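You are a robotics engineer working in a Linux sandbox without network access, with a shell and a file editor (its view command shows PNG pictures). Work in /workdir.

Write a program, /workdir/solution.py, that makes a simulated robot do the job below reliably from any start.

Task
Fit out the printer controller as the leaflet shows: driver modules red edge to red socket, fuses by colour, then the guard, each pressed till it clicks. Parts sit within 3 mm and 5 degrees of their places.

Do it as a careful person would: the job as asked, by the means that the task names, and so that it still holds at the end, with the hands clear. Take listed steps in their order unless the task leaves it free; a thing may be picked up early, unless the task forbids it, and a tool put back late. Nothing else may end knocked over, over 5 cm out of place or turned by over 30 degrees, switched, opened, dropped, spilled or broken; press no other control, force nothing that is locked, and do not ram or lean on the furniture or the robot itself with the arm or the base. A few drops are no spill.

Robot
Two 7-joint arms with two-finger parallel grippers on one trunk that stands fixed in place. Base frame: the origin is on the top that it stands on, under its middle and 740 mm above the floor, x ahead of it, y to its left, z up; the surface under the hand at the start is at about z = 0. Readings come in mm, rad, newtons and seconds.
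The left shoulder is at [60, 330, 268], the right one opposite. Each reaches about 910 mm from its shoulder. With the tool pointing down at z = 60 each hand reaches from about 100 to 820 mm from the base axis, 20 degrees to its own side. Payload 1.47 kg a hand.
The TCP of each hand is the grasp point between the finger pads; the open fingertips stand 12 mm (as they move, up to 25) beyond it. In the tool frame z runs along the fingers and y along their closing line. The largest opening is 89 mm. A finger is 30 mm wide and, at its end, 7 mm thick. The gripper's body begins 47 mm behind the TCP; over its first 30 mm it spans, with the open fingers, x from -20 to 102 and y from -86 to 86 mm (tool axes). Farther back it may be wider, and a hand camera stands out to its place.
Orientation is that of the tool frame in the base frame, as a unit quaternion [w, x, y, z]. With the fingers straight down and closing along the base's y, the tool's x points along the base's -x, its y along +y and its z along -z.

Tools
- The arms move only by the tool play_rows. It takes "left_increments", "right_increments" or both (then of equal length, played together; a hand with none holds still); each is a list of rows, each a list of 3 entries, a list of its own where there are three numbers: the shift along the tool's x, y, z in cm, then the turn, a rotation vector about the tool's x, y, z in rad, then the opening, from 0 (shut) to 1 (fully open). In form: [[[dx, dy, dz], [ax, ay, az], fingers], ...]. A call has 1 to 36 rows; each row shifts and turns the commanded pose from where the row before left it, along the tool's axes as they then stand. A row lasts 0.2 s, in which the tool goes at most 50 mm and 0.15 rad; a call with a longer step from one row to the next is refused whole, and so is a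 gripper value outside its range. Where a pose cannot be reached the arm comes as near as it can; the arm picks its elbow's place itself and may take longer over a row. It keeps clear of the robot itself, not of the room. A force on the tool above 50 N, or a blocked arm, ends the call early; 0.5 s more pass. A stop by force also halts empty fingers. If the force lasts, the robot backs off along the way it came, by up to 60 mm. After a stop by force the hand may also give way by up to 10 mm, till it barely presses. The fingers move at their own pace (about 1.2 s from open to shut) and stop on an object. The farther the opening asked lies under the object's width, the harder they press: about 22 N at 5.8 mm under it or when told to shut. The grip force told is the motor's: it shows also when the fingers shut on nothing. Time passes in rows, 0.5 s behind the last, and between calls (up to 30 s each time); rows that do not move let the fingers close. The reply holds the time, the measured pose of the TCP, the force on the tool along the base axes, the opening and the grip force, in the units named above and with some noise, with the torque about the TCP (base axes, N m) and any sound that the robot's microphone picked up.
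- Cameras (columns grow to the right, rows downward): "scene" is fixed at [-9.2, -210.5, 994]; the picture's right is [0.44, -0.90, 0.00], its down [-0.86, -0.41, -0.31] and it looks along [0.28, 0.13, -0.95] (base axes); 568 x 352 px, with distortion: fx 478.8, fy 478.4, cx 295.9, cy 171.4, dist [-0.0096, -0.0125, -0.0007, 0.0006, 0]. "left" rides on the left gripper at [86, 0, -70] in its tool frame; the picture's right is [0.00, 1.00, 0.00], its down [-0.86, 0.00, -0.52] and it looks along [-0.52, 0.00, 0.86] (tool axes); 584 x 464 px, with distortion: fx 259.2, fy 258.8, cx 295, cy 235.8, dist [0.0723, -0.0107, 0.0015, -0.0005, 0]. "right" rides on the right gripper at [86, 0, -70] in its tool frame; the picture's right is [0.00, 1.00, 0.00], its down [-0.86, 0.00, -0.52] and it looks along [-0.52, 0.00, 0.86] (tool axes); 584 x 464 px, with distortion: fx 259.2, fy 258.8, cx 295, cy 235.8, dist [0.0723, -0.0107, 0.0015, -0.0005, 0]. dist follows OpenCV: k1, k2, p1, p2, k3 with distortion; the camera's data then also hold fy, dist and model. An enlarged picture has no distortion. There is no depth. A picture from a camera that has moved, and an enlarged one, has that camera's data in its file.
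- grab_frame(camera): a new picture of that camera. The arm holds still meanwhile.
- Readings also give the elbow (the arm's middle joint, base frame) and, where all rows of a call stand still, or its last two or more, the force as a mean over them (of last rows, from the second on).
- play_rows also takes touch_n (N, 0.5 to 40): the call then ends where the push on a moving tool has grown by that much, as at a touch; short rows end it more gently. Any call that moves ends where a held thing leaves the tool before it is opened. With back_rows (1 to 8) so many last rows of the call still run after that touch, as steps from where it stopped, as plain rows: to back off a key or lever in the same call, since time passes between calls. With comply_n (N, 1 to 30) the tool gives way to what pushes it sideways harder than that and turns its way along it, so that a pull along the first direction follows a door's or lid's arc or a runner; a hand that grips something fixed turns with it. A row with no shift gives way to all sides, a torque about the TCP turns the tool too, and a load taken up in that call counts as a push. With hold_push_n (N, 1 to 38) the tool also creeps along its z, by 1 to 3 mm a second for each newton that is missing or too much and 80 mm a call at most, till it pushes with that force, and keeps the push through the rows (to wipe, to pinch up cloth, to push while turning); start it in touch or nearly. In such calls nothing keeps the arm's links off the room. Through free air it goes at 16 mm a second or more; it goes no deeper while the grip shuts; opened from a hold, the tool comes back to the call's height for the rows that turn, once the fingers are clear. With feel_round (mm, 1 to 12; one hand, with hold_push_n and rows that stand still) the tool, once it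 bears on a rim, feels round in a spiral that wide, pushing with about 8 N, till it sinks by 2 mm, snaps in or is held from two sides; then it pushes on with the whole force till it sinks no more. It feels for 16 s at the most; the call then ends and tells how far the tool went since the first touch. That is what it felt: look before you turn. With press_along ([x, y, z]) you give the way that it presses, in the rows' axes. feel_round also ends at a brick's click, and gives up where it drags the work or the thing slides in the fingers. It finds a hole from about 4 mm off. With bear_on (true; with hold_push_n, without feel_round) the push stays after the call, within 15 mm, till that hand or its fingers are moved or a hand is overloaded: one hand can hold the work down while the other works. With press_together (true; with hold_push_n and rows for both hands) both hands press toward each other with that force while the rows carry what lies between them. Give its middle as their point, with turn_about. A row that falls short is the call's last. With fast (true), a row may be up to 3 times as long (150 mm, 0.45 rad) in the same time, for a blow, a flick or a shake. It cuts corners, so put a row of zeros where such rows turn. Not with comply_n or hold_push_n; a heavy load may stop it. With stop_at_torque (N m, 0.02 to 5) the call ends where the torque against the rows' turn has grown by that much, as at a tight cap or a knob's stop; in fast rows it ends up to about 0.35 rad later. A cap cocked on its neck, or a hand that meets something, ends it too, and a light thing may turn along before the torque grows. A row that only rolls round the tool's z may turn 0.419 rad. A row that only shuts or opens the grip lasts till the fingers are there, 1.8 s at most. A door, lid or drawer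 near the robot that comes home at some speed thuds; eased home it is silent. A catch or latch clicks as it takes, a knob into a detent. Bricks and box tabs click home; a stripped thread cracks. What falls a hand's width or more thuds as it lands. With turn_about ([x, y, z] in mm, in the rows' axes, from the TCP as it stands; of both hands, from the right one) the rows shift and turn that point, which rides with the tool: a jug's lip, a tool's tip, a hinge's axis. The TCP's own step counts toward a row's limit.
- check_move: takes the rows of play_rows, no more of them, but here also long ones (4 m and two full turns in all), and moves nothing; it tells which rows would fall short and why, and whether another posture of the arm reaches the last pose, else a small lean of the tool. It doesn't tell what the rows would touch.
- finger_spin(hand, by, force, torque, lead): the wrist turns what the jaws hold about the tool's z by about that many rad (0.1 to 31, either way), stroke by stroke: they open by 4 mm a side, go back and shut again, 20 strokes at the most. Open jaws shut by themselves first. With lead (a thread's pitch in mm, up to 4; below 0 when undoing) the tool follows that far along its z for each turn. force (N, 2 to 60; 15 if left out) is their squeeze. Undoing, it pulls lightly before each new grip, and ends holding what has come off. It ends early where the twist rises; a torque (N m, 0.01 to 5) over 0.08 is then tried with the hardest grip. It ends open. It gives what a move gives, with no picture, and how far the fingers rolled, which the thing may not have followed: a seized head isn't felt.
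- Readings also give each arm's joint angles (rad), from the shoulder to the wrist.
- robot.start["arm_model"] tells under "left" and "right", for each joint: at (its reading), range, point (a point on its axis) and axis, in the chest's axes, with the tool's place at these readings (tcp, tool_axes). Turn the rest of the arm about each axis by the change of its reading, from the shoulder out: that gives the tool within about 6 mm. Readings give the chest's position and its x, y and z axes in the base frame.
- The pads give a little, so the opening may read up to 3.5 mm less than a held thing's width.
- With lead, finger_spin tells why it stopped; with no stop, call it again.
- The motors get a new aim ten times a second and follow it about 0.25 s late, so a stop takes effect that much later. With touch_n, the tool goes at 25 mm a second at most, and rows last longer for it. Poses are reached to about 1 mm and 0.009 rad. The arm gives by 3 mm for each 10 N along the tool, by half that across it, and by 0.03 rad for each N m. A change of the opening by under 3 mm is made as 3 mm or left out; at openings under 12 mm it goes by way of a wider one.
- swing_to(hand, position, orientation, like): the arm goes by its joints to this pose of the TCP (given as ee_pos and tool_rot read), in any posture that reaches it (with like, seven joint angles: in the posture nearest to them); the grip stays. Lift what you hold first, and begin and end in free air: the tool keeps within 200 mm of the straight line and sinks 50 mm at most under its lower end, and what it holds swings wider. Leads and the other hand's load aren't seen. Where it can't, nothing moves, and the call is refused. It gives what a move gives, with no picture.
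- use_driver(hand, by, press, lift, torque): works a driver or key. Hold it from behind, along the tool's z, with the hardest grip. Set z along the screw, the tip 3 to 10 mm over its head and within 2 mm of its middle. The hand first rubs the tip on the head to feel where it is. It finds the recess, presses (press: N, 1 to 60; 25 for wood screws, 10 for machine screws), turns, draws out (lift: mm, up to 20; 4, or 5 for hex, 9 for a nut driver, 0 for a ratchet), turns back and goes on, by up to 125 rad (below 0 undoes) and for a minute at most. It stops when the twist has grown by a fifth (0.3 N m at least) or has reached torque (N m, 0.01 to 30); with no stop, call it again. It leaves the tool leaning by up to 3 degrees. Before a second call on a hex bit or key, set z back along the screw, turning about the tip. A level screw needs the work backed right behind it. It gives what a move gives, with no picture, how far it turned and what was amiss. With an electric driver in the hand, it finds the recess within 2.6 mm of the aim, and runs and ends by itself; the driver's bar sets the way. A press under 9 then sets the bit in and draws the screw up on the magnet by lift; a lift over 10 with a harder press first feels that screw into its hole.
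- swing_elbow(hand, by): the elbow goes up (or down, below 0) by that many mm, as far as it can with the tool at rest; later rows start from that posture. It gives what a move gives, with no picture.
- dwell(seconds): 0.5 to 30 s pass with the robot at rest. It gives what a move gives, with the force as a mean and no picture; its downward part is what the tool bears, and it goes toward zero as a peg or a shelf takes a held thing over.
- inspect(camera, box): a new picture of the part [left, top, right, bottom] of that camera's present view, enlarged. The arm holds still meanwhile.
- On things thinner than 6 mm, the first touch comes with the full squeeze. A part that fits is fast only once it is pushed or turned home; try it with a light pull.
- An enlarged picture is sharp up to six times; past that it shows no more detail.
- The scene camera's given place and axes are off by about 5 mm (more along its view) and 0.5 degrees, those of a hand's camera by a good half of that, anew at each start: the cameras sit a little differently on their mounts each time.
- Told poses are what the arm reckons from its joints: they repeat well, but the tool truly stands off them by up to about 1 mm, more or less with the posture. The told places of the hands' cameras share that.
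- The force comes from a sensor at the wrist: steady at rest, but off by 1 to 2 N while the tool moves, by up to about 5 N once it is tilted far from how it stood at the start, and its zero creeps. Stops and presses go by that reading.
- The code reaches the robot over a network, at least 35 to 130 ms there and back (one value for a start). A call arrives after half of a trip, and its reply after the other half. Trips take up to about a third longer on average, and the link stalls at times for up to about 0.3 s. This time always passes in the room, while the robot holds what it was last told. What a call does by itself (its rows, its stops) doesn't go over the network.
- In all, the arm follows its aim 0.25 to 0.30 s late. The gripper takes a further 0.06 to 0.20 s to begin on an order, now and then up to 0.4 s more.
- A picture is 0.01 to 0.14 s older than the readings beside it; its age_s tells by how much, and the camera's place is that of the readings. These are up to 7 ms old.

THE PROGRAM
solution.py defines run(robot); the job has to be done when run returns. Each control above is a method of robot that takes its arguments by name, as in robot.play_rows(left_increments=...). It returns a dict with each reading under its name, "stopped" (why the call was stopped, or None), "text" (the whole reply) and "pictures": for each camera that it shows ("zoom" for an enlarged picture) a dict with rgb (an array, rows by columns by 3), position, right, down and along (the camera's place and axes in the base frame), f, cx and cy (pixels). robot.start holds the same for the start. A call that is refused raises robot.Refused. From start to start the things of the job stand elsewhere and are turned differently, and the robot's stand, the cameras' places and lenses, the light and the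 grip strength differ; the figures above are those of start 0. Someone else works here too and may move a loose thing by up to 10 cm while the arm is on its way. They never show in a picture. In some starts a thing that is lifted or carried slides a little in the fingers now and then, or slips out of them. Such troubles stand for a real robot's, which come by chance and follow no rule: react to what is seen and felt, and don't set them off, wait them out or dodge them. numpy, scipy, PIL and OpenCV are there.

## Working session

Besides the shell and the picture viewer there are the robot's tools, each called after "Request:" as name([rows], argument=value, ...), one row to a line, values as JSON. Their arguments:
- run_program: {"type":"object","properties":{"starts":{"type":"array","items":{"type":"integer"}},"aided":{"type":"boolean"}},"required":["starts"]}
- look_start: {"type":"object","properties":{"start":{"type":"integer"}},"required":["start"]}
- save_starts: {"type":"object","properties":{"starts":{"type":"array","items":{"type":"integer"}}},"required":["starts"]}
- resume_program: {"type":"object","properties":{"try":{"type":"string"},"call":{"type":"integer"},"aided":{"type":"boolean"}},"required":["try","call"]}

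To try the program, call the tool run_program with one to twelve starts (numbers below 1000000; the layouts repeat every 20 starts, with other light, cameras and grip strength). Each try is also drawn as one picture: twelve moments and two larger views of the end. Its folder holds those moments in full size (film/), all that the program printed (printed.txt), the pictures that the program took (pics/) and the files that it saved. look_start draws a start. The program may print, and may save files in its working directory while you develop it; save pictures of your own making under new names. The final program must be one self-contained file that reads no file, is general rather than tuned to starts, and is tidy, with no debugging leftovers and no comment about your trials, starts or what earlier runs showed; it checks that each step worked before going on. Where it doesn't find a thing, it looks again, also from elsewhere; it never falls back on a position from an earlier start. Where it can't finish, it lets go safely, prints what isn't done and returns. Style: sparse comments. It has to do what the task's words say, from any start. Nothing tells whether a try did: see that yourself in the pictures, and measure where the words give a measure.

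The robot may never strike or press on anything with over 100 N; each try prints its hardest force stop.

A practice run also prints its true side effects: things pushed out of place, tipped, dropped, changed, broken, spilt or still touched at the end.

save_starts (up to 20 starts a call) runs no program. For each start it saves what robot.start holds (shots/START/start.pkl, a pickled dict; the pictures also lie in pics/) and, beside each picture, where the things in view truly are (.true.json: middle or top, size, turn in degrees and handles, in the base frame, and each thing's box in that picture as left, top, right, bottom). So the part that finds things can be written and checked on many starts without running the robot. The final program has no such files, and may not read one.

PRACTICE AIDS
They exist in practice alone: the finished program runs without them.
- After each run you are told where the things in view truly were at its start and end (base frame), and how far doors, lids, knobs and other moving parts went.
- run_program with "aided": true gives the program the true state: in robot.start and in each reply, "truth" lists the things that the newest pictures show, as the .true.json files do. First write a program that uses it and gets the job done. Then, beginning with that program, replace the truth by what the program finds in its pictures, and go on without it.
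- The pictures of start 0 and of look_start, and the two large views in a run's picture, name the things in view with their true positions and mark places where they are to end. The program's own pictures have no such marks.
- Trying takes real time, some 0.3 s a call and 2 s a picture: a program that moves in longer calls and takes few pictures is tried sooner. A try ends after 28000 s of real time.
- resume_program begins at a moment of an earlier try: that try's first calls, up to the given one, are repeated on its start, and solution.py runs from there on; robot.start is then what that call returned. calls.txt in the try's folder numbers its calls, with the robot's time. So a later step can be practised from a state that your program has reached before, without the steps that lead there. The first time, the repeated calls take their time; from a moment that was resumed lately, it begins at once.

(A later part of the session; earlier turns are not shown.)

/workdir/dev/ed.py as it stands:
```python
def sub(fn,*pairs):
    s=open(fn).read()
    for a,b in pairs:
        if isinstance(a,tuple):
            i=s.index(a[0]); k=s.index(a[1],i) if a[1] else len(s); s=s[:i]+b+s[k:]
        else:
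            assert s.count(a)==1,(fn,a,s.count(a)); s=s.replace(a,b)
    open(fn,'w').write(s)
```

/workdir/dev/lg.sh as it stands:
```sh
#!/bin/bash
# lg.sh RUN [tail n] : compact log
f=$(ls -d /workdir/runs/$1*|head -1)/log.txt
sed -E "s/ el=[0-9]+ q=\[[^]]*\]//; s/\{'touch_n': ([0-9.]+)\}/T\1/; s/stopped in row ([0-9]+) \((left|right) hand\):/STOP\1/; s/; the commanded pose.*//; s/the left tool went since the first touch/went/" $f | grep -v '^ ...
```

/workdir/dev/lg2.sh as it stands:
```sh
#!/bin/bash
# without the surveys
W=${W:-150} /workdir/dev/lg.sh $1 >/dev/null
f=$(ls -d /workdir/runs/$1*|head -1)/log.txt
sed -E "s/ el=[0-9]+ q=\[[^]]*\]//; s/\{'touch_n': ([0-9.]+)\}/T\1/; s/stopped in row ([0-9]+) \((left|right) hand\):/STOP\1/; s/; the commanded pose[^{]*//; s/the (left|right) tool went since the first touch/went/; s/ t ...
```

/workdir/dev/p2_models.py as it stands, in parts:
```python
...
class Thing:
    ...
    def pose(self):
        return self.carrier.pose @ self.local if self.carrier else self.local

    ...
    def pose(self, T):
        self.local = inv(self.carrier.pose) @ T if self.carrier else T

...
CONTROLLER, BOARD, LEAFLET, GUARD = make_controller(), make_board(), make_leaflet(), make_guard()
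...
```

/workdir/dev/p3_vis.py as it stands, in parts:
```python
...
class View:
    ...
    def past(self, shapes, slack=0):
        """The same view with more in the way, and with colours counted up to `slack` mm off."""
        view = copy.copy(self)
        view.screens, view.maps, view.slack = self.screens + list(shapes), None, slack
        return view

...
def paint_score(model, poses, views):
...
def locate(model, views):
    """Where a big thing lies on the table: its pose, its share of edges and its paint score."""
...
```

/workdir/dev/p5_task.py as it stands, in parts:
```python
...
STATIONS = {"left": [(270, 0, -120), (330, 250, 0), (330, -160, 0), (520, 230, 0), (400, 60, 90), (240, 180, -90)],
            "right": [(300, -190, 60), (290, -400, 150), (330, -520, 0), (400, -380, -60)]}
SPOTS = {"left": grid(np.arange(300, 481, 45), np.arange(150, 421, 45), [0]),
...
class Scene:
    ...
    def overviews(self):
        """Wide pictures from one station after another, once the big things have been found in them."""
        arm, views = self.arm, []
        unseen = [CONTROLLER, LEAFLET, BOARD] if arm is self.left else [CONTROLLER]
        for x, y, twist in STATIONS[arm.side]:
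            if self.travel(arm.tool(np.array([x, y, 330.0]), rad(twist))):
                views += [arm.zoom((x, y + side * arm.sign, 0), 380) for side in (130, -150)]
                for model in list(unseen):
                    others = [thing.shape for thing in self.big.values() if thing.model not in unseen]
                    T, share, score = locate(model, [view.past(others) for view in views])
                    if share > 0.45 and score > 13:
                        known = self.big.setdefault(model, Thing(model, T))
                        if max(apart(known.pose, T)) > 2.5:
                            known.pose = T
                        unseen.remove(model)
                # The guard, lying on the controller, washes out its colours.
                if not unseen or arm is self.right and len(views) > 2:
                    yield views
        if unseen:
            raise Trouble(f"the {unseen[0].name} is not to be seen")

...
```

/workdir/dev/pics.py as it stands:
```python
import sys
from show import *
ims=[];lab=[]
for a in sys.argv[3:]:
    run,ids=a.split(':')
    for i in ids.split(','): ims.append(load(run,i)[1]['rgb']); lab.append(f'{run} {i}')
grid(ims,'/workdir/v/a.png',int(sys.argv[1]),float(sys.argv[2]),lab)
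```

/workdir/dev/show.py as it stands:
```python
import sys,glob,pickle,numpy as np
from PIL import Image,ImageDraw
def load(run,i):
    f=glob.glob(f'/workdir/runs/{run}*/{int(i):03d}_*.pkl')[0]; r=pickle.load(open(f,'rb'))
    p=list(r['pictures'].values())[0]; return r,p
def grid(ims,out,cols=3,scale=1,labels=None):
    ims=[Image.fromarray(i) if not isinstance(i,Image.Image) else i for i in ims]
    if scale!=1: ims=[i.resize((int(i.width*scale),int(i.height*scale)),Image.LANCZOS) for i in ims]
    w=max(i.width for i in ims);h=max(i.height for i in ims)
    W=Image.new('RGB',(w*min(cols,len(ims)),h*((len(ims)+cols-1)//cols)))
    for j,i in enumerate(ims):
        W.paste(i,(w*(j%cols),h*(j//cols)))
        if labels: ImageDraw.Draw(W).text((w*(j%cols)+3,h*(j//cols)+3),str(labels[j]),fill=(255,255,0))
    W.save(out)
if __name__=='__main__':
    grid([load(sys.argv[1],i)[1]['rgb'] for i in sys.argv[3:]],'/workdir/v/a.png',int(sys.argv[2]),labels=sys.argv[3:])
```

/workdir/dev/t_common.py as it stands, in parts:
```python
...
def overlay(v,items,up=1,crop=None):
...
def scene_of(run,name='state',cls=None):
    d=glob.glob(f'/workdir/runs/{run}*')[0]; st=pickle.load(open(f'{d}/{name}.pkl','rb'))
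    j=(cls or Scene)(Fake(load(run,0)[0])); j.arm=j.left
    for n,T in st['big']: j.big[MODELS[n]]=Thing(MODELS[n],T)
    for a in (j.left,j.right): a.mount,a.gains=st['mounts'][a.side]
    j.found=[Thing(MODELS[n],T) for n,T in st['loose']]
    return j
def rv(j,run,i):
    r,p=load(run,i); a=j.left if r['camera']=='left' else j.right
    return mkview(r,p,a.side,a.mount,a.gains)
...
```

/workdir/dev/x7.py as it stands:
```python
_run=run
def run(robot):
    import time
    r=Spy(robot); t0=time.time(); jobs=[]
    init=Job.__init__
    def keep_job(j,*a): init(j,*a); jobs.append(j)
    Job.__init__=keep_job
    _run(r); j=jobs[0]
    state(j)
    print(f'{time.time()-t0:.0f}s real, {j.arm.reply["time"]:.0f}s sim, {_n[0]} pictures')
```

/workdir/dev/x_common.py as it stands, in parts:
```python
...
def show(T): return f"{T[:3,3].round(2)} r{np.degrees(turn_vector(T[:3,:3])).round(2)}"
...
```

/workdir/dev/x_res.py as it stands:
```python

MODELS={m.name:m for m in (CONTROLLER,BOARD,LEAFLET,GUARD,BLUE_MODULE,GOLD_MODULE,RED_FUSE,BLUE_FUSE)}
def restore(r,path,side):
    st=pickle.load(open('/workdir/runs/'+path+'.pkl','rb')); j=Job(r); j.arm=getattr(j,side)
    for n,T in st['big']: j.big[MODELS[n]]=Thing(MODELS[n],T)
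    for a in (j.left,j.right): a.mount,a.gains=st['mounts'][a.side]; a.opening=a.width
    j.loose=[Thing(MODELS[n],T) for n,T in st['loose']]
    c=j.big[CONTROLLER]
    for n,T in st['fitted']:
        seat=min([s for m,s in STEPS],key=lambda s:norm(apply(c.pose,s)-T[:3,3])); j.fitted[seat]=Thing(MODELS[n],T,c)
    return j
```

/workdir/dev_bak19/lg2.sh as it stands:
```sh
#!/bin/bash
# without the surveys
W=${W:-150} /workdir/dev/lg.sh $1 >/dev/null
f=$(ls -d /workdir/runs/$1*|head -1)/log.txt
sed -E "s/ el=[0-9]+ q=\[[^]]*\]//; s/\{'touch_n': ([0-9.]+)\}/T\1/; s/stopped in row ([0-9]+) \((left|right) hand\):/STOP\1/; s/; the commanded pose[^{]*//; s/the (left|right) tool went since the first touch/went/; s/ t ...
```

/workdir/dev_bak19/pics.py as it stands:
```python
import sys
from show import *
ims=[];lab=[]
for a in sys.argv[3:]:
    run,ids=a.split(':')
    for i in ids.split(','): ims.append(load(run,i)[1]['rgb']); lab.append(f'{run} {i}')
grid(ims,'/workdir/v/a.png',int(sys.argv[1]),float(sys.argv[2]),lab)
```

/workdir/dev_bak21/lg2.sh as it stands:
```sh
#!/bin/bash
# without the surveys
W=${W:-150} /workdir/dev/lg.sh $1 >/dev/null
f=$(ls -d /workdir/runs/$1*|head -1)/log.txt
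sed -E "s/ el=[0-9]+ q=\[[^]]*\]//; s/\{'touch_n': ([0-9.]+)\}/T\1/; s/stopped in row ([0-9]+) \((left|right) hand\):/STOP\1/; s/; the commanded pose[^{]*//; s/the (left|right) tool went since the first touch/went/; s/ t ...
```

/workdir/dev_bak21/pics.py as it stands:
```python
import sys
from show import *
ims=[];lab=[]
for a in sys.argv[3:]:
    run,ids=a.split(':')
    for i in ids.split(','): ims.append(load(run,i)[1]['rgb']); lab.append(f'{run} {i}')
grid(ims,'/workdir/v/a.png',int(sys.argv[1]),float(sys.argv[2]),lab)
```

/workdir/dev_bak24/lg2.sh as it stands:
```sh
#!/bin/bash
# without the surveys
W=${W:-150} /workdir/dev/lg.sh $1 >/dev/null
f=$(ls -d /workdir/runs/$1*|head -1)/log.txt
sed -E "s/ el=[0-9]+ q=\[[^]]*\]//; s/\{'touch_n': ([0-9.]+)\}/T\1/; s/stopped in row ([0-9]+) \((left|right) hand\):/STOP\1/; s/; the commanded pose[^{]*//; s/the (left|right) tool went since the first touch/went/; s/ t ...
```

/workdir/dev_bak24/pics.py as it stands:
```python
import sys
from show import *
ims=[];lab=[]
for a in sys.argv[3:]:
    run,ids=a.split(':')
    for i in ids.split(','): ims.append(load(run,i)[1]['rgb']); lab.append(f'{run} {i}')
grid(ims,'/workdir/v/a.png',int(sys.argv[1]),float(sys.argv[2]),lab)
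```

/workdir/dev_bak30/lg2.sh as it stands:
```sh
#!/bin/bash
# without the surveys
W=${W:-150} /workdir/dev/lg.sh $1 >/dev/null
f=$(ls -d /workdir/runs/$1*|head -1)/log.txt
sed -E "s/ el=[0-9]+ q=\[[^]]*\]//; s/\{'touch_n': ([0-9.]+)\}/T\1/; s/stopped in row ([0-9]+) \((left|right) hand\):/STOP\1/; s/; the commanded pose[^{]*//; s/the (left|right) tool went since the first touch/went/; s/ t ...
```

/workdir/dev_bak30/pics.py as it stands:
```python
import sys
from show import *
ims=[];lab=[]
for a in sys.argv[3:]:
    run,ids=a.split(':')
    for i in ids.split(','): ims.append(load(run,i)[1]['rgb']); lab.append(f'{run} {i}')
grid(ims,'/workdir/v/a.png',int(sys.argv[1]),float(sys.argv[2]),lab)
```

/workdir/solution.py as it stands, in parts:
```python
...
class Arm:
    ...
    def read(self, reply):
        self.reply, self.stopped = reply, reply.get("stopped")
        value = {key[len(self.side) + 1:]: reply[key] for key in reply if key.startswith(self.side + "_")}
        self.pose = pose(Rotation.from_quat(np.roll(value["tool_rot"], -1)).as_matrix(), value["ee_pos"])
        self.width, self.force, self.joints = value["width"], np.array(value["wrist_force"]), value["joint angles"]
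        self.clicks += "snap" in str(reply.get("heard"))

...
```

```bash
cd /workdir/dev; sed -n 375,425p ../runs/033_start56/log.txt | cut -c1-150 | grep -v "^\[.*r [0-9] {" | tail -32; python3 pics.py 4 0.6 033_start56:40,41,42,43,57,58,71,72
```

```text
   refit controller 0.87 d=[-0.36 -0.31 -0.02] 0.0deg zoom#37
   track blue fuse 0.79 d=[0.07 0.   0.  ] 0.3deg zoom#37
< is_home 8s True off [-0.06  0.05 -0.01] tilt 0.4
< secure 8s 
> use z#38
[278] l 19  t=1242.3 p=[261.7, 601.1, 338.1] w=88.5/0 F=[-0.2, 0.0, -0.1] el=522 q=[0.0, -0.7, -0.7, 2.2, -0.4, 1.6, -1.2]  
< use 2s 
> take z#38
> survey z#38
[280] r 19  t=1246.8 p=[300.4, -189.9, 330.3] w=88.9/0 F=[-0.2, 0.8, 0.6] el=527 q=[0.7, -0.7, -0.1, 2.3, -0.1, 1.5, -1.0]  
   locate controller 0.00 8 [146.  41.  39.] zoom#39
[284] r 11  t=1252.5 p=[290.1, -399.8, 330.2] w=88.9/0 F=[-0.1, 1.1, 0.7] el=445 q=[0.8, -1.1, -0.6, 2.4, -0.5, 1.8, -1.9]  
   locate controller 0.00 8 [148.  42.  39.] zoom#41
[296] r 11  t=1262.9 p=[269.6, -252.1, 123.1] w=88.9/0 F=[0.2, 0.6, 0.7] el=491 q=[0.8, -0.9, -0.5, 3.0, -0.4, 1.0, -1.2]  
[299] r 19  t=1267.5 p=[303.7, -273.7, 123.2] w=88.9/0 F=[-0.4, 1.1, 0.9] el=531 q=[0.4, -0.7, -0.2, 2.9, -0.1, 0.9, 0.3]  
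   find orange guard 2 [ 280. -276.   13.] 0.43 673 tilt 3 zoom#51
[302] r 19  t=1273.7 p=[275.3, -301.7, 122.7] w=88.9/0 F=[-0.3, 1.0, 0.9] el=499 q=[-0.0, -0.9, 0.2, 3.0, 0.2, 1.0, 1.7]  
   find orange guard 3 [ 282. -274.   17.] 0.34 513 tilt 1 zoom#52
[305] r 27  t=1281.5 p=[291.9, -254.4, 122.8] w=88.9/0 F=[-0.4, 0.7, 0.7] el=521 q=[0.6, -0.7, -0.3, 2.9, -0.3, 0.9, -0.5]  
   find orange guard 4 [ 282. -274.   17.] 0.40 565 tilt 0 zoom#53
[308] r 19  t=1288.6 p=[295.7, -293.7, 123.3] w=88.9/0 F=[-0.1, 0.9, 0.8] el=523 q=[0.2, -0.7, -0.0, 3.0, -0.0, 0.9, 1.0]  
   find orange guard 5 [ 282. -276.   17.] 0.21 566 tilt 9 zoom#54
[311] r 35  t=1298.9 p=[255.3, -264.5, 122.8] w=88.9/0 F=[-0.4, 0.7, 0.7] el=443 q=[0.9, -1.1, -0.7, 3.0, -0.6, 1.2, -1.9]  
   find orange guard 6 [ 282. -274.   17.] 0.27 579 tilt 0 zoom#55
[314] r 36  t=1309.9 p=[275.5, -288.2, 123.7] w=88.9/0 F=[-0.5, 1.0, 0.5] el=501 q=[0.0, -0.8, 0.2, 3.0, 0.2, 1.0, 1.7]  
[315] r 7  t=1311.9 p=[260.9, -294.6, 123.4] w=88.9/0 F=[-0.6, 1.0, 0.5] el=475 q=[-0.1, -1.0, 0.3, 3.1, 0.3, 1.1, 2.2]  
   find orange guard 7 [ 282. -274.   19.] 0.23 533 tilt 16 zoom#56
[318] r 19  t=1320.7 p=[328.8, -520.3, 329.7] w=88.9/0 F=[-0.2, 1.0, 1.0] el=538 q=[0.0, -0.6, -0.5, 2.2, -0.3, 1.5, 0.3]  
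   locate controller 0.20 6 [329.  -8.  39.] zoom#58
[327] r 26  t=1336.1 p=[267.2, -236.1, 121.0] w=88.9/0 F=[-0.4, 1.1, 0.8] el=492 q=[0.9, -0.9, -0.5, 3.0, -0.5, 1.0, -1.2]  
[330] r 19  t=1340.8 p=[302.6, -255.8, 120.7] w=88.9/0 F=[-0.5, 1.5, 0.9] el=533 q=[0.5, -0.6, -0.2, 2.9, -0.2, 0.9, 0.3]  
   find orange guard 2 [ 278. -260.   14.] 0.58 661 tilt 1 zoom#65
```

View /workdir/v/a.png

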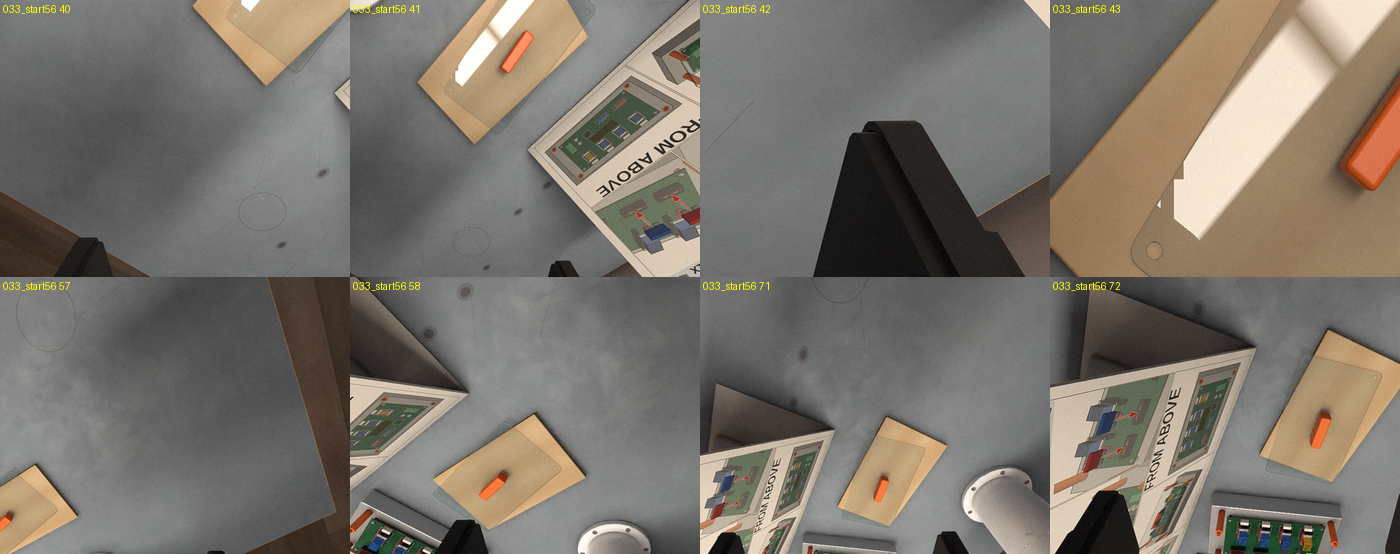

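```bash
cd /workdir/dev; cat > t_g.py <<'E'
from t_common import *
j=scene_of('033_start56','trouble76',Job); print(j.right.gains,j.left.gains)
vs=[rv(j,'033_start56',i) for i in (38,39)]
c=j.big[CONTROLLER]
ims=[overlay(v,[(CONTROLLER,c.pose)]) for v in vs]+[(np.dstack([v.colour['green'],v.colour['red'],v.colour['blue']])*255).astype(np.uint8) for v in vs]
mosaic(ims,'/workdir/v/a.png',4,0.6,['']*4)
others=[t.shape for t in j.big.values() if t.model is not CONTROLLER]
print([show(t.pose) for t in j.big.values()])
print(paint_score(CONTROLLER,c.pose[None],[v.past(others) for v in vs]),paint_score(CONTROLLER,c.pose[None],[v.past(others,7) for v in vs]))
print(locate(CONTROLLER,[v.past(others) for v in vs]))
E
python3 t_g.py
```

```text
[1.0028375  0.99452776 1.0030384 ] [1.0108334  0.9971637  0.99232554]
['[268.22 -71.47  39.29] r[   0.07    0.07 -166.71]', '[ 400.18 -137.96    0.  ] r[ 49.1  -49.27 -80.09]', '[283.31 105.35   8.6 ] r[  0.     0.   -85.02]']
[-14.55731297] [7.33269548]
(array([[  0.73149672,   0.68184496,   0.        , 143.59849984],
       [ -0.68184496,   0.73149672,   0.        ,  40.49638958],
       [  0.        ,   0.        ,   1.        ,  39.2       ],
       [  0.        ,   0.        ,   0.        ,   1.        ]]), np.float64(0.0), np.float64(8.0))
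```

View /workdir/v/a.png

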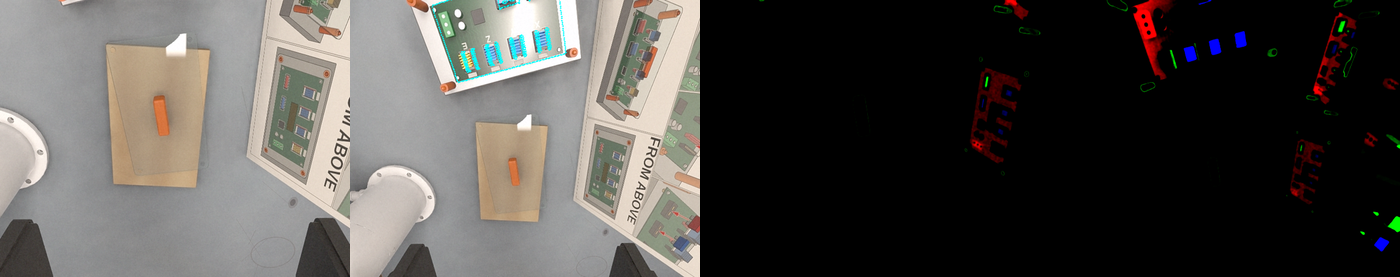

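```bash
cd /workdir/dev; cat > /tmp/e.py <<'E'
from ed import sub
sub('p5_task.py',
('"right": [(300, -190, 60), (290, -400, 150)','"right": [(300, -190, 60), (260, -90, -30), (290, -400, 150)'),
('arm is self.right and len(views) > 2','arm is self.right and len(views) > 4'))
E
PYTHONPATH=. python3 /tmp/e.py; ./build.sh x_common.py x6.py x7.py; python3 -c "import ast;ast.parse(open('/workdir/solution.py').read())"
```

```text
(no output)
```

Request:
run_program(starts=[70,76,62,63,66,69,72,73,74,75,67,79], aided=true)

```text
start 70: the program ran to its end; ended at 3614 s after 2084 calls; force stops 0; side effects: none; picture: runs/034_start70/film.png
truly, at the start (base frame, mm): printer controller middle [203.0, -172.0, 40.0], turned 166.0 degrees; blue driver module middle [246.0, 68.0, 16.0], turned 102.0 degrees; blue driver module middle [151.0, -36.0, 12.0], turned -177.0 degrees; blue driver module middle [258.0, -67.0, 7.0], turned 101.0 degrees; gold driver module middle [153.0, 90.0, 7.0], turned -45.0 degrees; red blade fuse middle [336.0, -54.0, 2.0], turned -113.0 degrees; blue blade fuse middle [337.0, 2.0, 2.0], turned -122.0 degrees; board guard middle [197.0, -478.0, 20.0], turned -134.0 degrees; controller leaflet middle [471.0, -169.0, 133.0], turned -85.0 degrees; module board middle [240.0, 15.0, 10.0], turned -90.0 degrees; guard board middle [223.0, -387.0, 5.0], turned -71.0 degrees
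truly, at the end (base frame, mm): printer controller middle [144.0, -173.0, 40.0], turned 167.0 degrees; blue driver module middle [186.0, -205.0, 53.0], turned 167.0 degrees; blue driver module middle [155.0, -198.0, 53.0], turned 167.0 degrees; blue driver module middle [124.0, -190.0, 53.0], turned 167.0 degrees; gold driver module middle [391.0, 240.0, 12.0], turned -140.0 degrees; red blade fuse middle [336.0, -54.0, 2.0], turned -113.0 degrees; blue blade fuse middle [337.0, 2.0, 2.0], turned -122.0 degrees; board guard middle [197.0, -478.0, 20.0], turned -134.0 degrees; guard board middle [223.0, -387.0, 5.0], turned -71.0 degrees
trying again: the controller does not look the same from all sides
trying again: the left arm was stopped: stopped in row 7 (left hand): the held thing left the tool; the commanded pose is now the measured one
trying again: the left arm was stopped: stopped in row 7 (left hand): the held thing left the tool; the commanded pose is now the measured one
trying again: the gold module met something as it was set down
trying again: the left arm was stopped: stopped in row 12 (left hand): the held thing left the tool; the commanded pose is now the measured one
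trying again: the left arm was stopped: stopped in row 8 (left hand): the held thing left the tool; the commanded pose is now the measured one
trying again: the left arm was stopped: stopped in row 5 (left hand): the held thing left the tool; the commanded pose is now the measured one
Not done: gold module, red fuse, blue fuse, orange guard
3799s real, 3614s sim, 399 pictures

start 76: the program ran to its end; ended at 1447 s after 825 calls; force stops 0; side effects: none; picture: runs/034_start76/film.png
truly, at the start (base frame, mm): printer controller middle [268.0, -71.0, 40.0], turned -167.0 degrees; blue driver module middle [297.0, 136.0, 22.0], turned -84.0 degrees; blue driver module middle [230.0, 42.0, 16.0], turned 72.0 degrees; blue driver module middle [322.0, 55.0, 16.0], turned 31.0 degrees; gold driver module middle [224.0, 149.0, 16.0], turned -68.0 degrees; red blade fuse middle [377.0, 78.0, 2.0], turned -157.0 degrees; blue blade fuse middle [359.0, 176.0, 8.0], turned 49.0 degrees; board guard middle [281.0, -271.0, 20.0], turned 97.0 degrees; controller leaflet middle [493.0, -130.0, 133.0], turned -90.0 degrees; module board middle [285.0, 105.0, 10.0], turned -84.0 degrees; guard board middle [273.0, -290.0, 5.0], turned -93.0 degrees
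truly, at the end (base frame, mm): printer controller middle [268.0, -71.0, 40.0], turned -167.0 degrees; blue driver module middle [320.0, -81.0, 53.0], turned -167.0 degrees; blue driver module middle [289.0, -89.0, 53.0], turned -167.0 degrees; blue driver module middle [258.0, -96.0, 53.0], turned -167.0 degrees; gold driver module middle [227.0, -104.0, 53.0], turned -167.0 degrees; red blade fuse middle [313.0, -36.0, 51.0], turned -167.0 degrees; blue blade fuse middle [278.0, -44.0, 51.0], turned 13.0 degrees; board guard middle [268.0, -71.0, 83.0], turned 13.0 degrees
trying again: the left arm was stopped: stopped in row 7 (left hand): the force on the tool changed by as much as was asked; the commanded pose now lies on the row's line, as far along as the tool got
All parts and the guard are home.
1940s real, 1447s sim, 172 pictures

start 62: the program ran to its end; ended at 1398 s after 801 calls; force stops 0; side effects: none; picture: runs/034_start62/film.png
truly, at the start (base frame, mm): printer controller middle [277.0, -72.0, 40.0], turned 168.0 degrees; blue driver module middle [332.0, 180.0, 16.0], turned -10.0 degrees; blue driver module middle [268.0, 53.0, 16.0], turned 11.0 degrees; blue driver module middle [309.0, 53.0, 16.0], turned 138.0 degrees; gold driver module middle [177.0, 153.0, 7.0], turned -179.0 degrees; red blade fuse middle [355.0, 37.0, 2.0], turned -69.0 degrees; blue blade fuse middle [345.0, 145.0, 20.0], turned -90.0 degrees; board guard middle [248.0, -365.0, 20.0], turned -71.0 degrees; controller leaflet middle [518.0, -217.0, 133.0], turned -89.0 degrees; module board middle [290.0, 115.0, 10.0], turned -90.0 degrees; guard board middle [288.0, -304.0, 5.0], turned -87.0 degrees
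truly, at the end (base frame, mm): printer controller middle [277.0, -72.0, 40.0], turned 168.0 degrees; blue driver module middle [320.0, -104.0, 53.0], turned 168.0 degrees; blue driver module middle [257.0, -90.0, 53.0], turned 168.0 degrees; blue driver module middle [288.0, -97.0, 53.0], turned 168.0 degrees; gold driver module middle [226.0, -83.0, 53.0], turned 168.0 degrees; red blade fuse middle [333.0, -59.0, 51.0], turned -12.0 degrees; blue blade fuse middle [298.0, -52.0, 51.0], turned -12.0 degrees; board guard middle [277.0, -72.0, 83.0], turned -12.0 degrees
trying again: the gold module is no longer where it was
All parts and the guard are home.
1879s real, 1398s sim, 162 pictures

start 63: the program ran to its end; ended at 1483 s after 833 calls; force stops 0; side effects: none; picture: runs/034_start63/film.png
truly, at the start (base frame, mm): printer controller middle [306.0, -183.0, 40.0], turned 76.0 degrees; blue driver module middle [305.0, 54.0, 22.0], turned -85.0 degrees; blue driver module middle [231.0, -30.0, 16.0], turned 139.0 degrees; blue driver module middle [334.0, -34.0, 16.0], turned 76.0 degrees; gold driver module middle [248.0, 73.0, 16.0], turned -136.0 degrees; red blade fuse middle [351.0, -2.0, 20.0], turned -85.0 degrees; blue blade fuse middle [344.0, 89.0, 11.0], turned 65.0 degrees; board guard middle [288.0, -453.0, 20.0], turned 106.0 degrees; controller leaflet middle [516.0, -226.0, 133.0], turned -87.0 degrees; module board middle [293.0, 23.0, 10.0], turned -85.0 degrees; guard board middle [310.0, -424.0, 5.0], turned -99.0 degrees
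truly, at the end (base frame, mm): printer controller middle [306.0, -184.0, 40.0], turned 75.0 degrees; blue driver module middle [272.0, -224.0, 53.0], turned 75.0 degrees; blue driver module middle [280.0, -193.0, 53.0], turned 76.0 degrees; blue driver module middle [288.0, -162.0, 53.0], turned 75.0 degrees; gold driver module middle [297.0, -131.0, 53.0], turned 75.0 degrees; red blade fuse middle [315.0, -240.0, 51.0], turned -105.0 degrees; blue blade fuse middle [325.0, -205.0, 51.0], turned -105.0 degrees; board guard middle [306.0, -184.0, 83.0], turned -105.0 degrees; guard board middle [310.0, -424.0, 5.0], turned -99.0 degrees
trying again: the blue module is no longer where it was
trying again: the part is not where it was set down
All parts and the guard are home.
1936s real, 1483s sim, 177 pictures

start 66: the program ran to its end; ended at 1587 s after 931 calls; force stops 0; side effects: none; picture: runs/034_start66/film.png
truly, at the start (base frame, mm): printer controller middle [219.0, -211.0, 40.0], turned -89.0 degrees; blue driver module middle [235.0, 32.0, 16.0], turned 110.0 degrees; blue driver module middle [178.0, -34.0, 16.0], turned -149.0 degrees; blue driver module middle [282.0, -33.0, 16.0], turned -35.0 degrees; gold driver module middle [170.0, 4.0, 16.0], turned -92.0 degrees; red blade fuse middle [311.0, -67.0, 2.0], turned -5.0 degrees; blue blade fuse middle [334.0, 21.0, 2.0], turned -32.0 degrees; board guard middle [257.0, -510.0, 20.0], turned -11.0 degrees; controller leaflet middle [440.0, -208.0, 133.0], turned -92.0 degrees; guard board middle [244.0, -429.0, 5.0], turned -90.0 degrees; module board middle [240.0, 15.0, 10.0], turned -90.0 degrees
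truly, at the end (base frame, mm): printer controller middle [219.0, -210.0, 40.0], turned -89.0 degrees; blue driver module middle [241.0, -194.0, 53.0], turned -89.0 degrees; blue driver module middle [240.0, -162.0, 53.0], turned -89.0 degrees; blue driver module middle [242.0, -226.0, 53.0], turned -89.0 degrees; gold driver module middle [242.0, -258.0, 53.0], turned -89.0 degrees; red blade fuse middle [194.0, -159.0, 51.0], turned 91.0 degrees; blue blade fuse middle [195.0, -195.0, 51.0], turned -89.0 degrees; board guard middle [219.0, -210.0, 83.0], turned 91.0 degrees; guard board middle [244.0, -429.0, 5.0], turned -90.0 degrees
All parts and the guard are home.
2089s real, 1587s sim, 165 pictures

start 69: the program ran to its end; ended at 1306 s after 780 calls; force stops 0; side effects: none; picture: runs/034_start69/film.png
truly, at the start (base frame, mm): printer controller middle [305.0, -81.0, 40.0], turned -95.0 degrees; blue driver module middle [308.0, 147.0, 22.0], turned -91.0 degrees; blue driver module middle [190.0, 88.0, 10.0], turned 173.0 degrees; blue driver module middle [288.0, 68.0, 16.0], turned -175.0 degrees; gold driver module middle [242.0, 121.0, 16.0], turned -134.0 degrees; red blade fuse middle [347.0, 86.0, 20.0], turned -91.0 degrees; blue blade fuse middle [365.0, 178.0, 11.0], turned 83.0 degrees; board guard middle [260.0, -329.0, 20.0], turned -115.0 degrees; controller leaflet middle [514.0, -84.0, 133.0], turned -92.0 degrees; module board middle [293.0, 117.0, 10.0], turned -91.0 degrees; guard board middle [251.0, -352.0, 5.0], turned -111.0 degrees
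truly, at the end (base frame, mm): printer controller middle [305.0, -81.0, 40.0], turned -95.0 degrees; blue driver module middle [331.0, -35.0, 53.0], turned -95.0 degrees; blue driver module middle [328.0, -67.0, 53.0], turned -95.0 degrees; blue driver module middle [325.0, -99.0, 53.0], turned -95.0 degrees; gold driver module middle [322.0, -131.0, 53.0], turned -95.0 degrees; red blade fuse middle [286.0, -26.0, 51.0], turned -96.0 degrees; blue blade fuse middle [282.0, -63.0, 51.0], turned -96.0 degrees; board guard middle [305.0, -81.0, 83.0], turned -95.0 degrees
All parts and the guard are home.
1812s real, 1306s sim, 149 pictures

start 72: the program ran to its end; ended at 1598 s after 886 calls; force stops 0; side effects: none; picture: runs/034_start72/film.png
truly, at the start (base frame, mm): printer controller middle [265.0, -109.0, 40.0], turned -88.0 degrees; blue driver module middle [293.0, 225.0, 7.0], turned 17.0 degrees; blue driver module middle [189.0, 67.0, 10.0], turned -165.0 degrees; blue driver module middle [298.0, 26.0, 10.0], turned -111.0 degrees; gold driver module middle [203.0, 113.0, 12.0], turned -178.0 degrees; red blade fuse middle [365.0, 67.0, 11.0], turned -118.0 degrees; blue blade fuse middle [347.0, 107.0, 11.0], turned -164.0 degrees; board guard middle [290.0, -363.0, 20.0], turned -110.0 degrees; controller leaflet middle [511.0, 35.0, 133.0], turned -95.0 degrees; module board middle [290.0, 115.0, 10.0], turned -90.0 degrees; guard board middle [257.0, -336.0, 5.0], turned -76.0 degrees
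truly, at the end (base frame, mm): printer controller middle [265.0, -109.0, 40.0], turned -88.0 degrees; blue driver module middle [285.0, -60.0, 53.0], turned -88.0 degrees; blue driver module middle [287.0, -92.0, 53.0], turned -88.0 degrees; blue driver module middle [288.0, -124.0, 53.0], turned -87.0 degrees; gold driver module middle [289.0, -155.0, 53.0], turned -88.0 degrees; red blade fuse middle [239.0, -58.0, 51.0], turned 92.0 degrees; blue blade fuse middle [241.0, -94.0, 51.0], turned 92.0 degrees; board guard middle [265.0, -109.0, 83.0], turned -87.0 degrees
trying again: the blue module is no longer where it was
trying again: the controller does not look the same from all sides
All parts and the guard are home.
2086s real, 1598s sim, 177 pictures

start 73: the program ran to its end; ended at 1600 s after 939 calls; force stops 0; side effects: none; picture: runs/034_start73/film.png
truly, at the start (base frame, mm): printer controller middle [296.0, -168.0, 40.0], turned -20.0 degrees; blue driver module middle [295.0, 95.0, 12.0], turned 124.0 degrees; blue driver module middle [233.0, -2.0, 16.0], turned 130.0 degrees; blue driver module middle [305.0, -15.0, 22.0], turned -90.0 degrees; gold driver module middle [263.0, 76.0, 16.0], turned -115.0 degrees; red blade fuse middle [341.0, -36.0, 11.0], turned -9.0 degrees; blue blade fuse middle [345.0, 45.0, 20.0], turned -90.0 degrees; board guard middle [225.0, -423.0, 20.0], turned -41.0 degrees; controller leaflet middle [520.0, -190.0, 133.0], turned -90.0 degrees; module board middle [290.0, 15.0, 10.0], turned -90.0 degrees; guard board middle [261.0, -479.0, 5.0], turned -109.0 degrees
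truly, at the end (base frame, mm): printer controller middle [198.0, -164.0, 40.0], turned -27.0 degrees; blue driver module middle [223.0, -151.0, 53.0], turned -27.0 degrees; blue driver module middle [194.0, -137.0, 53.0], turned -27.0 degrees; blue driver module middle [165.0, -123.0, 53.0], turned -27.0 degrees; gold driver module middle [251.0, -166.0, 53.0], turned -27.0 degrees; red blade fuse middle [141.0, -162.0, 51.0], turned 153.0 degrees; blue blade fuse middle [173.0, -178.0, 51.0], turned -27.0 degrees; board guard middle [198.0, -164.0, 83.0], turned -27.0 degrees; guard board middle [261.0, -479.0, 5.0], turned -109.0 degrees
trying again: the controller is no longer where it was
trying again: the left arm was stopped: stopped in row 9 (left hand): the arm was blocked (arm near the other arm); the commanded pose is now the measured one
All parts and the guard are home.
2249s real, 1600s sim, 186 pictures

start 74: the program ran to its end; ended at 1701 s after 966 calls; force stops 0; side effects: none; picture: runs/034_start74/film.png
truly, at the start (base frame, mm): printer controller middle [266.0, -101.0, 40.0], turned -85.0 degrees; blue driver module middle [305.0, 145.0, 22.0], turned -90.0 degrees; blue driver module middle [283.0, 36.0, 11.0], turned -126.0 degrees; blue driver module middle [329.0, 103.0, 16.0], turned -148.0 degrees; gold driver module middle [241.0, 121.0, 16.0], turned -78.0 degrees; red blade fuse middle [359.0, 60.0, 11.0], turned -66.0 degrees; blue blade fuse middle [374.0, 167.0, 7.0], turned -161.0 degrees; board guard middle [329.0, -368.0, 20.0], turned -92.0 degrees; controller leaflet middle [512.0, -111.0, 133.0], turned -89.0 degrees; module board middle [290.0, 115.0, 10.0], turned -90.0 degrees;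 guard board middle [287.0, -329.0, 5.0], turned -96.0 degrees
truly, at the end (base frame, mm): printer controller middle [266.0, -102.0, 40.0], turned -85.0 degrees; blue driver module middle [284.0, -52.0, 53.0], turned -85.0 degrees; blue driver module middle [287.0, -84.0, 53.0], turned -85.0 degrees; blue driver module middle [289.0, -116.0, 53.0], turned -85.0 degrees; gold driver module middle [292.0, -148.0, 53.0], turned -85.0 degrees; red blade fuse middle [238.0, -52.0, 51.0], turned -84.0 degrees; blue blade fuse middle [241.0, -88.0, 51.0], turned -85.0 degrees; board guard middle [266.0, -102.0, 83.0], turned 95.0 degrees
trying again: the blue module does not lie in the fingers as it should
trying again: the left arm was stopped: stopped in row 6 (left hand): the held thing left the tool; the commanded pose is now the measured one
trying again: the left arm was stopped: stopped in row 11 (left hand): the held thing left the tool; the commanded pose is now the measured one
trying again: the red fuse is no longer where it was
trying again: the blue fuse is no longer where it was
All parts and the guard are home.
2317s real, 1701s sim, 210 pictures

start 75: the program ran to its end; ended at 1412 s after 809 calls; force stops 0; side effects: none; picture: runs/034_start75/film.png
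truly, at the start (base frame, mm): printer controller middle [216.0, -192.0, 40.0], turned -88.0 degrees; blue driver module middle [255.0, 45.0, 22.0], turned -90.0 degrees; blue driver module middle [177.0, -82.0, 10.0], turned -68.0 degrees; blue driver module middle [250.0, -72.0, 10.0], turned -83.0 degrees; gold driver module middle [205.0, 45.0, 22.0], turned -90.0 degrees; red blade fuse middle [275.0, 20.0, 11.0], turned 28.0 degrees; blue blade fuse middle [295.0, 45.0, 20.0], turned -90.0 degrees; board guard middle [246.0, -459.0, 20.0], turned -85.0 degrees; controller leaflet middle [458.0, -178.0, 133.0], turned -91.0 degrees; guard board middle [267.0, -416.0, 5.0], turned -95.0 degrees; module board middle [240.0, 15.0, 10.0], turned -90.0 degrees
truly, at the end (base frame, mm): printer controller middle [216.0, -191.0, 40.0], turned -88.0 degrees; blue driver module middle [237.0, -143.0, 53.0], turned -88.0 degrees; blue driver module middle [239.0, -207.0, 53.0], turned -89.0 degrees; blue driver module middle [238.0, -175.0, 53.0], turned -88.0 degrees; gold driver module middle [239.0, -239.0, 53.0], turned -89.0 degrees; red blade fuse middle [191.0, -140.0, 51.0], turned 91.0 degrees; blue blade fuse middle [192.0, -176.0, 51.0], turned -88.0 degrees; board guard middle [216.0, -191.0, 83.0], turned 92.0 degrees; guard board middle [267.0, -416.0, 5.0], turned -95.0 degrees
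trying again: the part is not where it was set down
All parts and the guard are home.
2032s real, 1412s sim, 163 pictures

start 67: the program ran to its end; ended at 1620 s after 940 calls; force stops 0; side effects: none; picture: runs/034_start67/film.png
truly, at the start (base frame, mm): printer controller middle [226.0, -179.0, 40.0], turned -102.0 degrees; blue driver module middle [228.0, 58.0, 16.0], turned -64.0 degrees; blue driver module middle [166.0, 40.0, 16.0], turned 149.0 degrees; blue driver module middle [242.0, 5.0, 22.0], turned -109.0 degrees; gold driver module middle [163.0, 104.0, 10.0], turned 168.0 degrees; red blade fuse middle [302.0, -26.0, 8.0], turned 15.0 degrees; blue blade fuse middle [316.0, 69.0, 11.0], turned -109.0 degrees; board guard middle [221.0, -489.0, 20.0], turned -148.0 degrees; controller leaflet middle [462.0, -247.0, 133.0], turned -92.0 degrees; module board middle [237.0, 38.0, 10.0], turned -109.0 degrees; guard board middle [243.0, -434.0, 5.0], turned -94.0 degrees; folded cleaning cloth middle [890.0, 210.0, 130.0], turned 180.0 degrees
truly, at the end (base frame, mm): printer controller middle [225.0, -179.0, 40.0], turned -102.0 degrees; blue driver module middle [243.0, -199.0, 53.0], turned -102.0 degrees; blue driver module middle [250.0, -168.0, 53.0], turned -102.0 degrees; blue driver module middle [257.0, -137.0, 53.0], turned -102.0 degrees; gold driver module middle [237.0, -231.0, 53.0], turned -102.0 degrees; red blade fuse middle [212.0, -123.0, 51.0], turned -103.0 degrees; blue blade fuse middle [205.0, -159.0, 52.0], turned -103.0 degrees; board guard middle [225.0, -179.0, 83.0], turned -102.0 degrees; guard board middle [243.0, -434.0, 5.0], turned -94.0 degrees
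trying again: the red fuse is no longer where it was
trying again: the red fuse is no longer where it was
All parts and the guard are home.
2182s real, 1620s sim, 189 pictures

start 79: the program ran to its end; ended at 1538 s after 857 calls; force stops 0; side effects: none; picture: runs/034_start79/film.png
truly, at the start (base frame, mm): printer controller middle [279.0, -65.0, 40.0], turned -176.0 degrees; blue driver module middle [324.0, 206.0, 7.0], turned 70.0 degrees; blue driver module middle [224.0, 89.0, 16.0], turned -11.0 degrees; blue driver module middle [302.0, 76.0, 22.0], turned -94.0 degrees; gold driver module middle [204.0, 145.0, 11.0], turned 166.0 degrees; red blade fuse middle [340.0, 104.0, 11.0], turned -98.0 degrees; blue blade fuse middle [389.0, 132.0, 2.0], turned -171.0 degrees; board guard middle [279.0, -308.0, 20.0], turned 120.0 degrees; controller leaflet middle [523.0, -79.0, 133.0], turned -82.0 degrees; module board middle [289.0, 107.0, 10.0], turned -94.0 degrees; guard board middle [274.0, -370.0, 5.0], turned -96.0 degrees
truly, at the end (base frame, mm): printer controller middle [279.0, -65.0, 40.0], turned -176.0 degrees; blue driver module middle [297.0, -86.0, 53.0], turned -176.0 degrees; blue driver module middle [265.0, -88.0, 53.0], turned -176.0 degrees; blue driver module middle [329.0, -83.0, 53.0], turned -176.0 degrees; gold driver module middle [233.0, -90.0, 53.0], turned -176.0 degrees; red blade fuse middle [330.0, -37.0, 52.0], turned 5.0 degrees; blue blade fuse middle [293.0, -40.0, 51.0], turned 4.0 degrees; board guard middle [279.0, -65.0, 83.0], turned -176.0 degrees; guard board middle [274.0, -370.0, 5.0], turned -96.0 degrees
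trying again: the blue module is no longer where it was
All parts and the guard are home.
2150s real, 1538s sim, 169 pictures
```

```bash
cd /workdir/dev; W=200 ./lg2.sh 034_start70 | grep -E "TROUBLE|< plan" | cut -c1-150 | head -40; awk '/gold module at/{g++} g>=1' ../runs/034_start70/log.txt | grep "check:" | sed -E 's/\[[0-9]+\] check: ..row [0-9, ]+\(row [0-9]+: //; s/short by [0-9.]+ mm and [0-9.]+ rad//' | cut -c1-150 | sort | uniq -c | sort -rn | head
```

```text
!!! TROUBLE in calibrate: the controller does not look the same from all sides z#8
< plan 11s blue module at [245. 73. 16.] tilt 98 -> stand axis 1 w 15.0 open 24.0 lean 58 twist -26 hold at [-5. 0. 27.5] phi 40
< plan 2s blue module at [389. 241. 17.] tilt 0 -> seat axis 1 w 15.0 open 24.0 lean 0 twist 55 hold at [ 0. 0. 21.5] phi 0
< plan 24s blue module at [151. -36. 7.] tilt 180 -> lay axis 1 w 20.4 open 29.4 lean 20 twist 80 hold at [ 0. 0. 21.5] phi 160
< plan 7s blue module at [389. 240. 7.] tilt 98 -> stand axis 1 w 15.0 open 24.0 lean 58 twist 76 hold at [-9. 0. 27.5] phi 40
< plan 2s blue module at [390. 241. 17.] tilt 0 -> seat axis 1 w 15.0 open 24.0 lean 5 twist 55 hold at [ 0. 0. 22.2] phi 5
< plan 8s blue module at [257. -62. 7.] tilt 96 -> lay axis 1 w 20.4 open 29.4 lean 1 twist -16 hold at [-5. 0. 18.5] phi 95
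< plan 4s blue module at [383. 277. 7.] tilt 96 -> stand axis 1 w 15.0 open 24.0 lean 56 twist 64 hold at [-5. 0. 27.5] phi 40
!!! TROUBLE in pick: the left arm was stopped: STOP7 the held thing left the tool
< plan 3s blue module at [381. 274. 7.] tilt 95 -> stand axis 1 w 15.0 open 24.0 lean 60 twist 65 hold at [-9. 0. 27.5] phi 35
< plan 2s blue module at [390. 240. 17.] tilt 1 -> seat axis 1 w 15.0 open 24.0 lean 1 twist 123 hold at [ 0. 0. 22.2] phi 0
< plan 9s gold module at [156. 87. 8.] tilt 98 -> lay axis 1 w 20.4 open 29.4 lean 3 twist 24 hold at [ 0. 0. 19.2] phi 95
< plan 3s gold module at [391. 293. 6.] tilt 98 -> stand axis 1 w 15.0 open 24.0 lean 58 twist -93 hold at [-9. 0. 27.5] phi 40
< plan 13s gold module at [389. 286. 18.] tilt 0 -> stand axis 1 w 15.0 open 24.0 lean 5 twist 89 hold at [ 0. 0. 22.2] phi 5
< plan 17s gold module at [389. 286. 17.] tilt 3 -> stand axis 1 w 15.0 open 24.0 lean 3 twist 54 hold at [-5. 0. 22.2] phi 0
< plan 12s gold module at [391. 240. 16.] tilt 1 -> stand axis 1 w 15.0 open 24.0 lean 1 twist 89 hold at [ 0. 0. 22.2] phi 0
< plan 15s gold module at [390. 240. 17.] tilt 2 -> stand axis 1 w 15.0 open 24.0 lean 6 twist -125 hold at [ 0. 0. 22.2] phi 5
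< plan 15s gold module at [390. 241. 17.] tilt 1 -> stand axis 1 w 15.0 open 24.0 lean 6 twist 54 hold at [-5. 0. 22.2] phi 5
< plan 12s gold module at [390. 241. 16.] tilt 1 -> stand axis 1 w 15.0 open 24.0 lean 1 twist -90 hold at [-5. 0. 21.5] phi 0
< plan 12s gold module at [392. 241. 17.] tilt 1 -> stand axis 1 w 15.0 open 24.0 lean 1 twist 88 hold at [ 0. 0. 21.5] phi 0
< plan 15s gold module at [390. 241. 17.] tilt 2 -> stand axis 1 w 15.0 open 24.0 lean 4 twist -56 hold at [-5. 0. 22.2] phi 5
< plan 16s gold module at [390. 285. 17.] tilt 2 -> stand axis 1 w 15.0 open 24.0 lean 12 twist -56 hold at [-5. 0. 23.7] phi 10
< plan 15s gold module at [390. 240. 17.] tilt 1 -> stand axis 1 w 15.0 open 24.0 lean 1 twist 90 hold at [ 5. 0. 21.5] phi 0
< plan 17s gold module at [390. 240. 17.] tilt 0 -> stand axis 1 w 15.0 open 24.0 lean 5 twist 54 hold at [-5. 0. 23.] phi 5
< plan 14s gold module at [392. 239. 16.] tilt 2 -> stand axis 1 w 15.0 open 24.0 lean 2 twist 55 hold at [ 0. 0. 21.5] phi 0
< plan 14s gold module at [392. 285. 17.] tilt 2 -> stand axis 1 w 15.0 open 24.0 lean 9 twist 124 hold at [ 0. 0. 23.7] phi 10
< plan 13s gold module at [390. 240. 17.] tilt 3 -> stand axis 1 w 15.0 open 24.0 lean 8 twist 55 hold at [ 0. 0. 23.] phi 10
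< plan 13s gold module at [388. 239. 17.] tilt 2 -> stand axis 1 w 15.0 open 24.0 lean 4 twist 55 hold at [ 0. 0. 22.2] phi 5
< plan 15s gold module at [390. 241. 17.] tilt 2 -> stand axis 1 w 15.0 open 19.5 lean 17 twist 53 hold at [ 0. 0. 25.2] phi 15
< plan 15s gold module at [391. 241. 17.] tilt 1 -> stand axis 1 w 15.0 open 24.0 lean 9 twist 55 hold at [ 0. 0. 23.] phi 10
< plan 11s gold module at [390. 240. 17.] tilt 0 -> stand axis 1 w 15.0 open 24.0 lean 5 twist -56 hold at [ 0. 0. 22.2] phi 5
< plan 12s gold module at [389. 241. 17.] tilt 0 -> stand axis 1 w 15.0 open 24.0 lean 5 twist -56 hold at [ 0. 0. 22.2] phi 5
< plan 10s gold module at [389. 241. 17.] tilt 1 -> stand axis 1 w 15.0 open 24.0 lean 1 twist 56 hold at [ 5. 0. 21.5] phi 0
< plan 8s gold module at [389. 240. 17.] tilt 1 -> stand axis 1 w 15.0 open 24.0 lean 1 twist -91 hold at [ 5. 0. 22.2] phi 0
< plan 11s gold module at [390. 285. 17.] tilt 1 -> stand axis 1 w 15.0 open 24.0 lean 1 twist -126 hold at [ 5. 0. 23.7] phi 0
< plan 12s gold module at [390. 240. 18.] tilt 1 -> stand axis 0 w 12.0 open 21.0 lean 1 twist 34 hold at [-5. 0. 24.4] phi 0
< plan 12s gold module at [389. 285. 17.] tilt 0 -> stand axis 1 w 15.0 open 24.0 lean 0 twist -125 hold at [-5. 0. 21.5] phi 0
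< plan 13s gold module at [390. 239. 17.] tilt 1 -> stand axis 1 w 15.0 open 24.0 lean 6 twist 54 hold at [-5. 0. 22.2] phi 5
< plan 12s gold module at [390. 239. 16.] tilt 3 -> stand axis 1 w 15.0 open 24.0 lean 12 twist 87 hold at [-5. 0. 23.7] phi 15
< plan 9s gold module at [389. 240. 17.] tilt 1 -> stand axis 0 w 12.0 open 21.0 lean 5 twist -1 hold at [-5. 0. 22.2] phi 5
     29 the arm would meet the other arm; ; no clear posture reaches the last pose from here; it does with the tool turned by [-0.262, 0.052, 0.0] rad about
     25 the arm would meet the other arm; ; no clear posture reaches the last pose from here; it does with the tool turned by [-0.227, -0.14, 0.0] rad about
     13 the arm would meet the other arm; ; no clear posture reaches the last pose from here; it does with the tool turned by [-0.262, 0.052, -0.017] rad ab
     11 the arm would meet the other arm; ; no clear posture reaches the last pose from here; it does with the tool turned by [-0.227, -0.14, 0.017] rad abo
      9 the arm would meet the other arm; ; no clear posture reaches the last pose from here; it does with the tool turned by [-0.436, -0.279, -0.035] rad a
      9 the arm would meet the other arm; ; another posture of the arm reaches the last pose)']
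      7 the arm would meet the other arm; ; no clear posture reaches the last pose from here; it does with the tool turned by [-0.262, 0.052, 0.017] rad abo
      6 the arm would meet the other arm; ; no clear posture reaches the last pose from here; it does with the tool turned by [-0.262, 0.052, 0.0] rad about 
      6 the arm would meet the other arm; ; no clear posture reaches the last pose from here; it does with the tool turned by [-0.227, -0.14, 0.017] rad abou
      4 the arm would meet the other arm; ; no clear posture reaches the last pose from here; it does with the tool turned by [-0.227, -0.14, -0.017] rad ab
```

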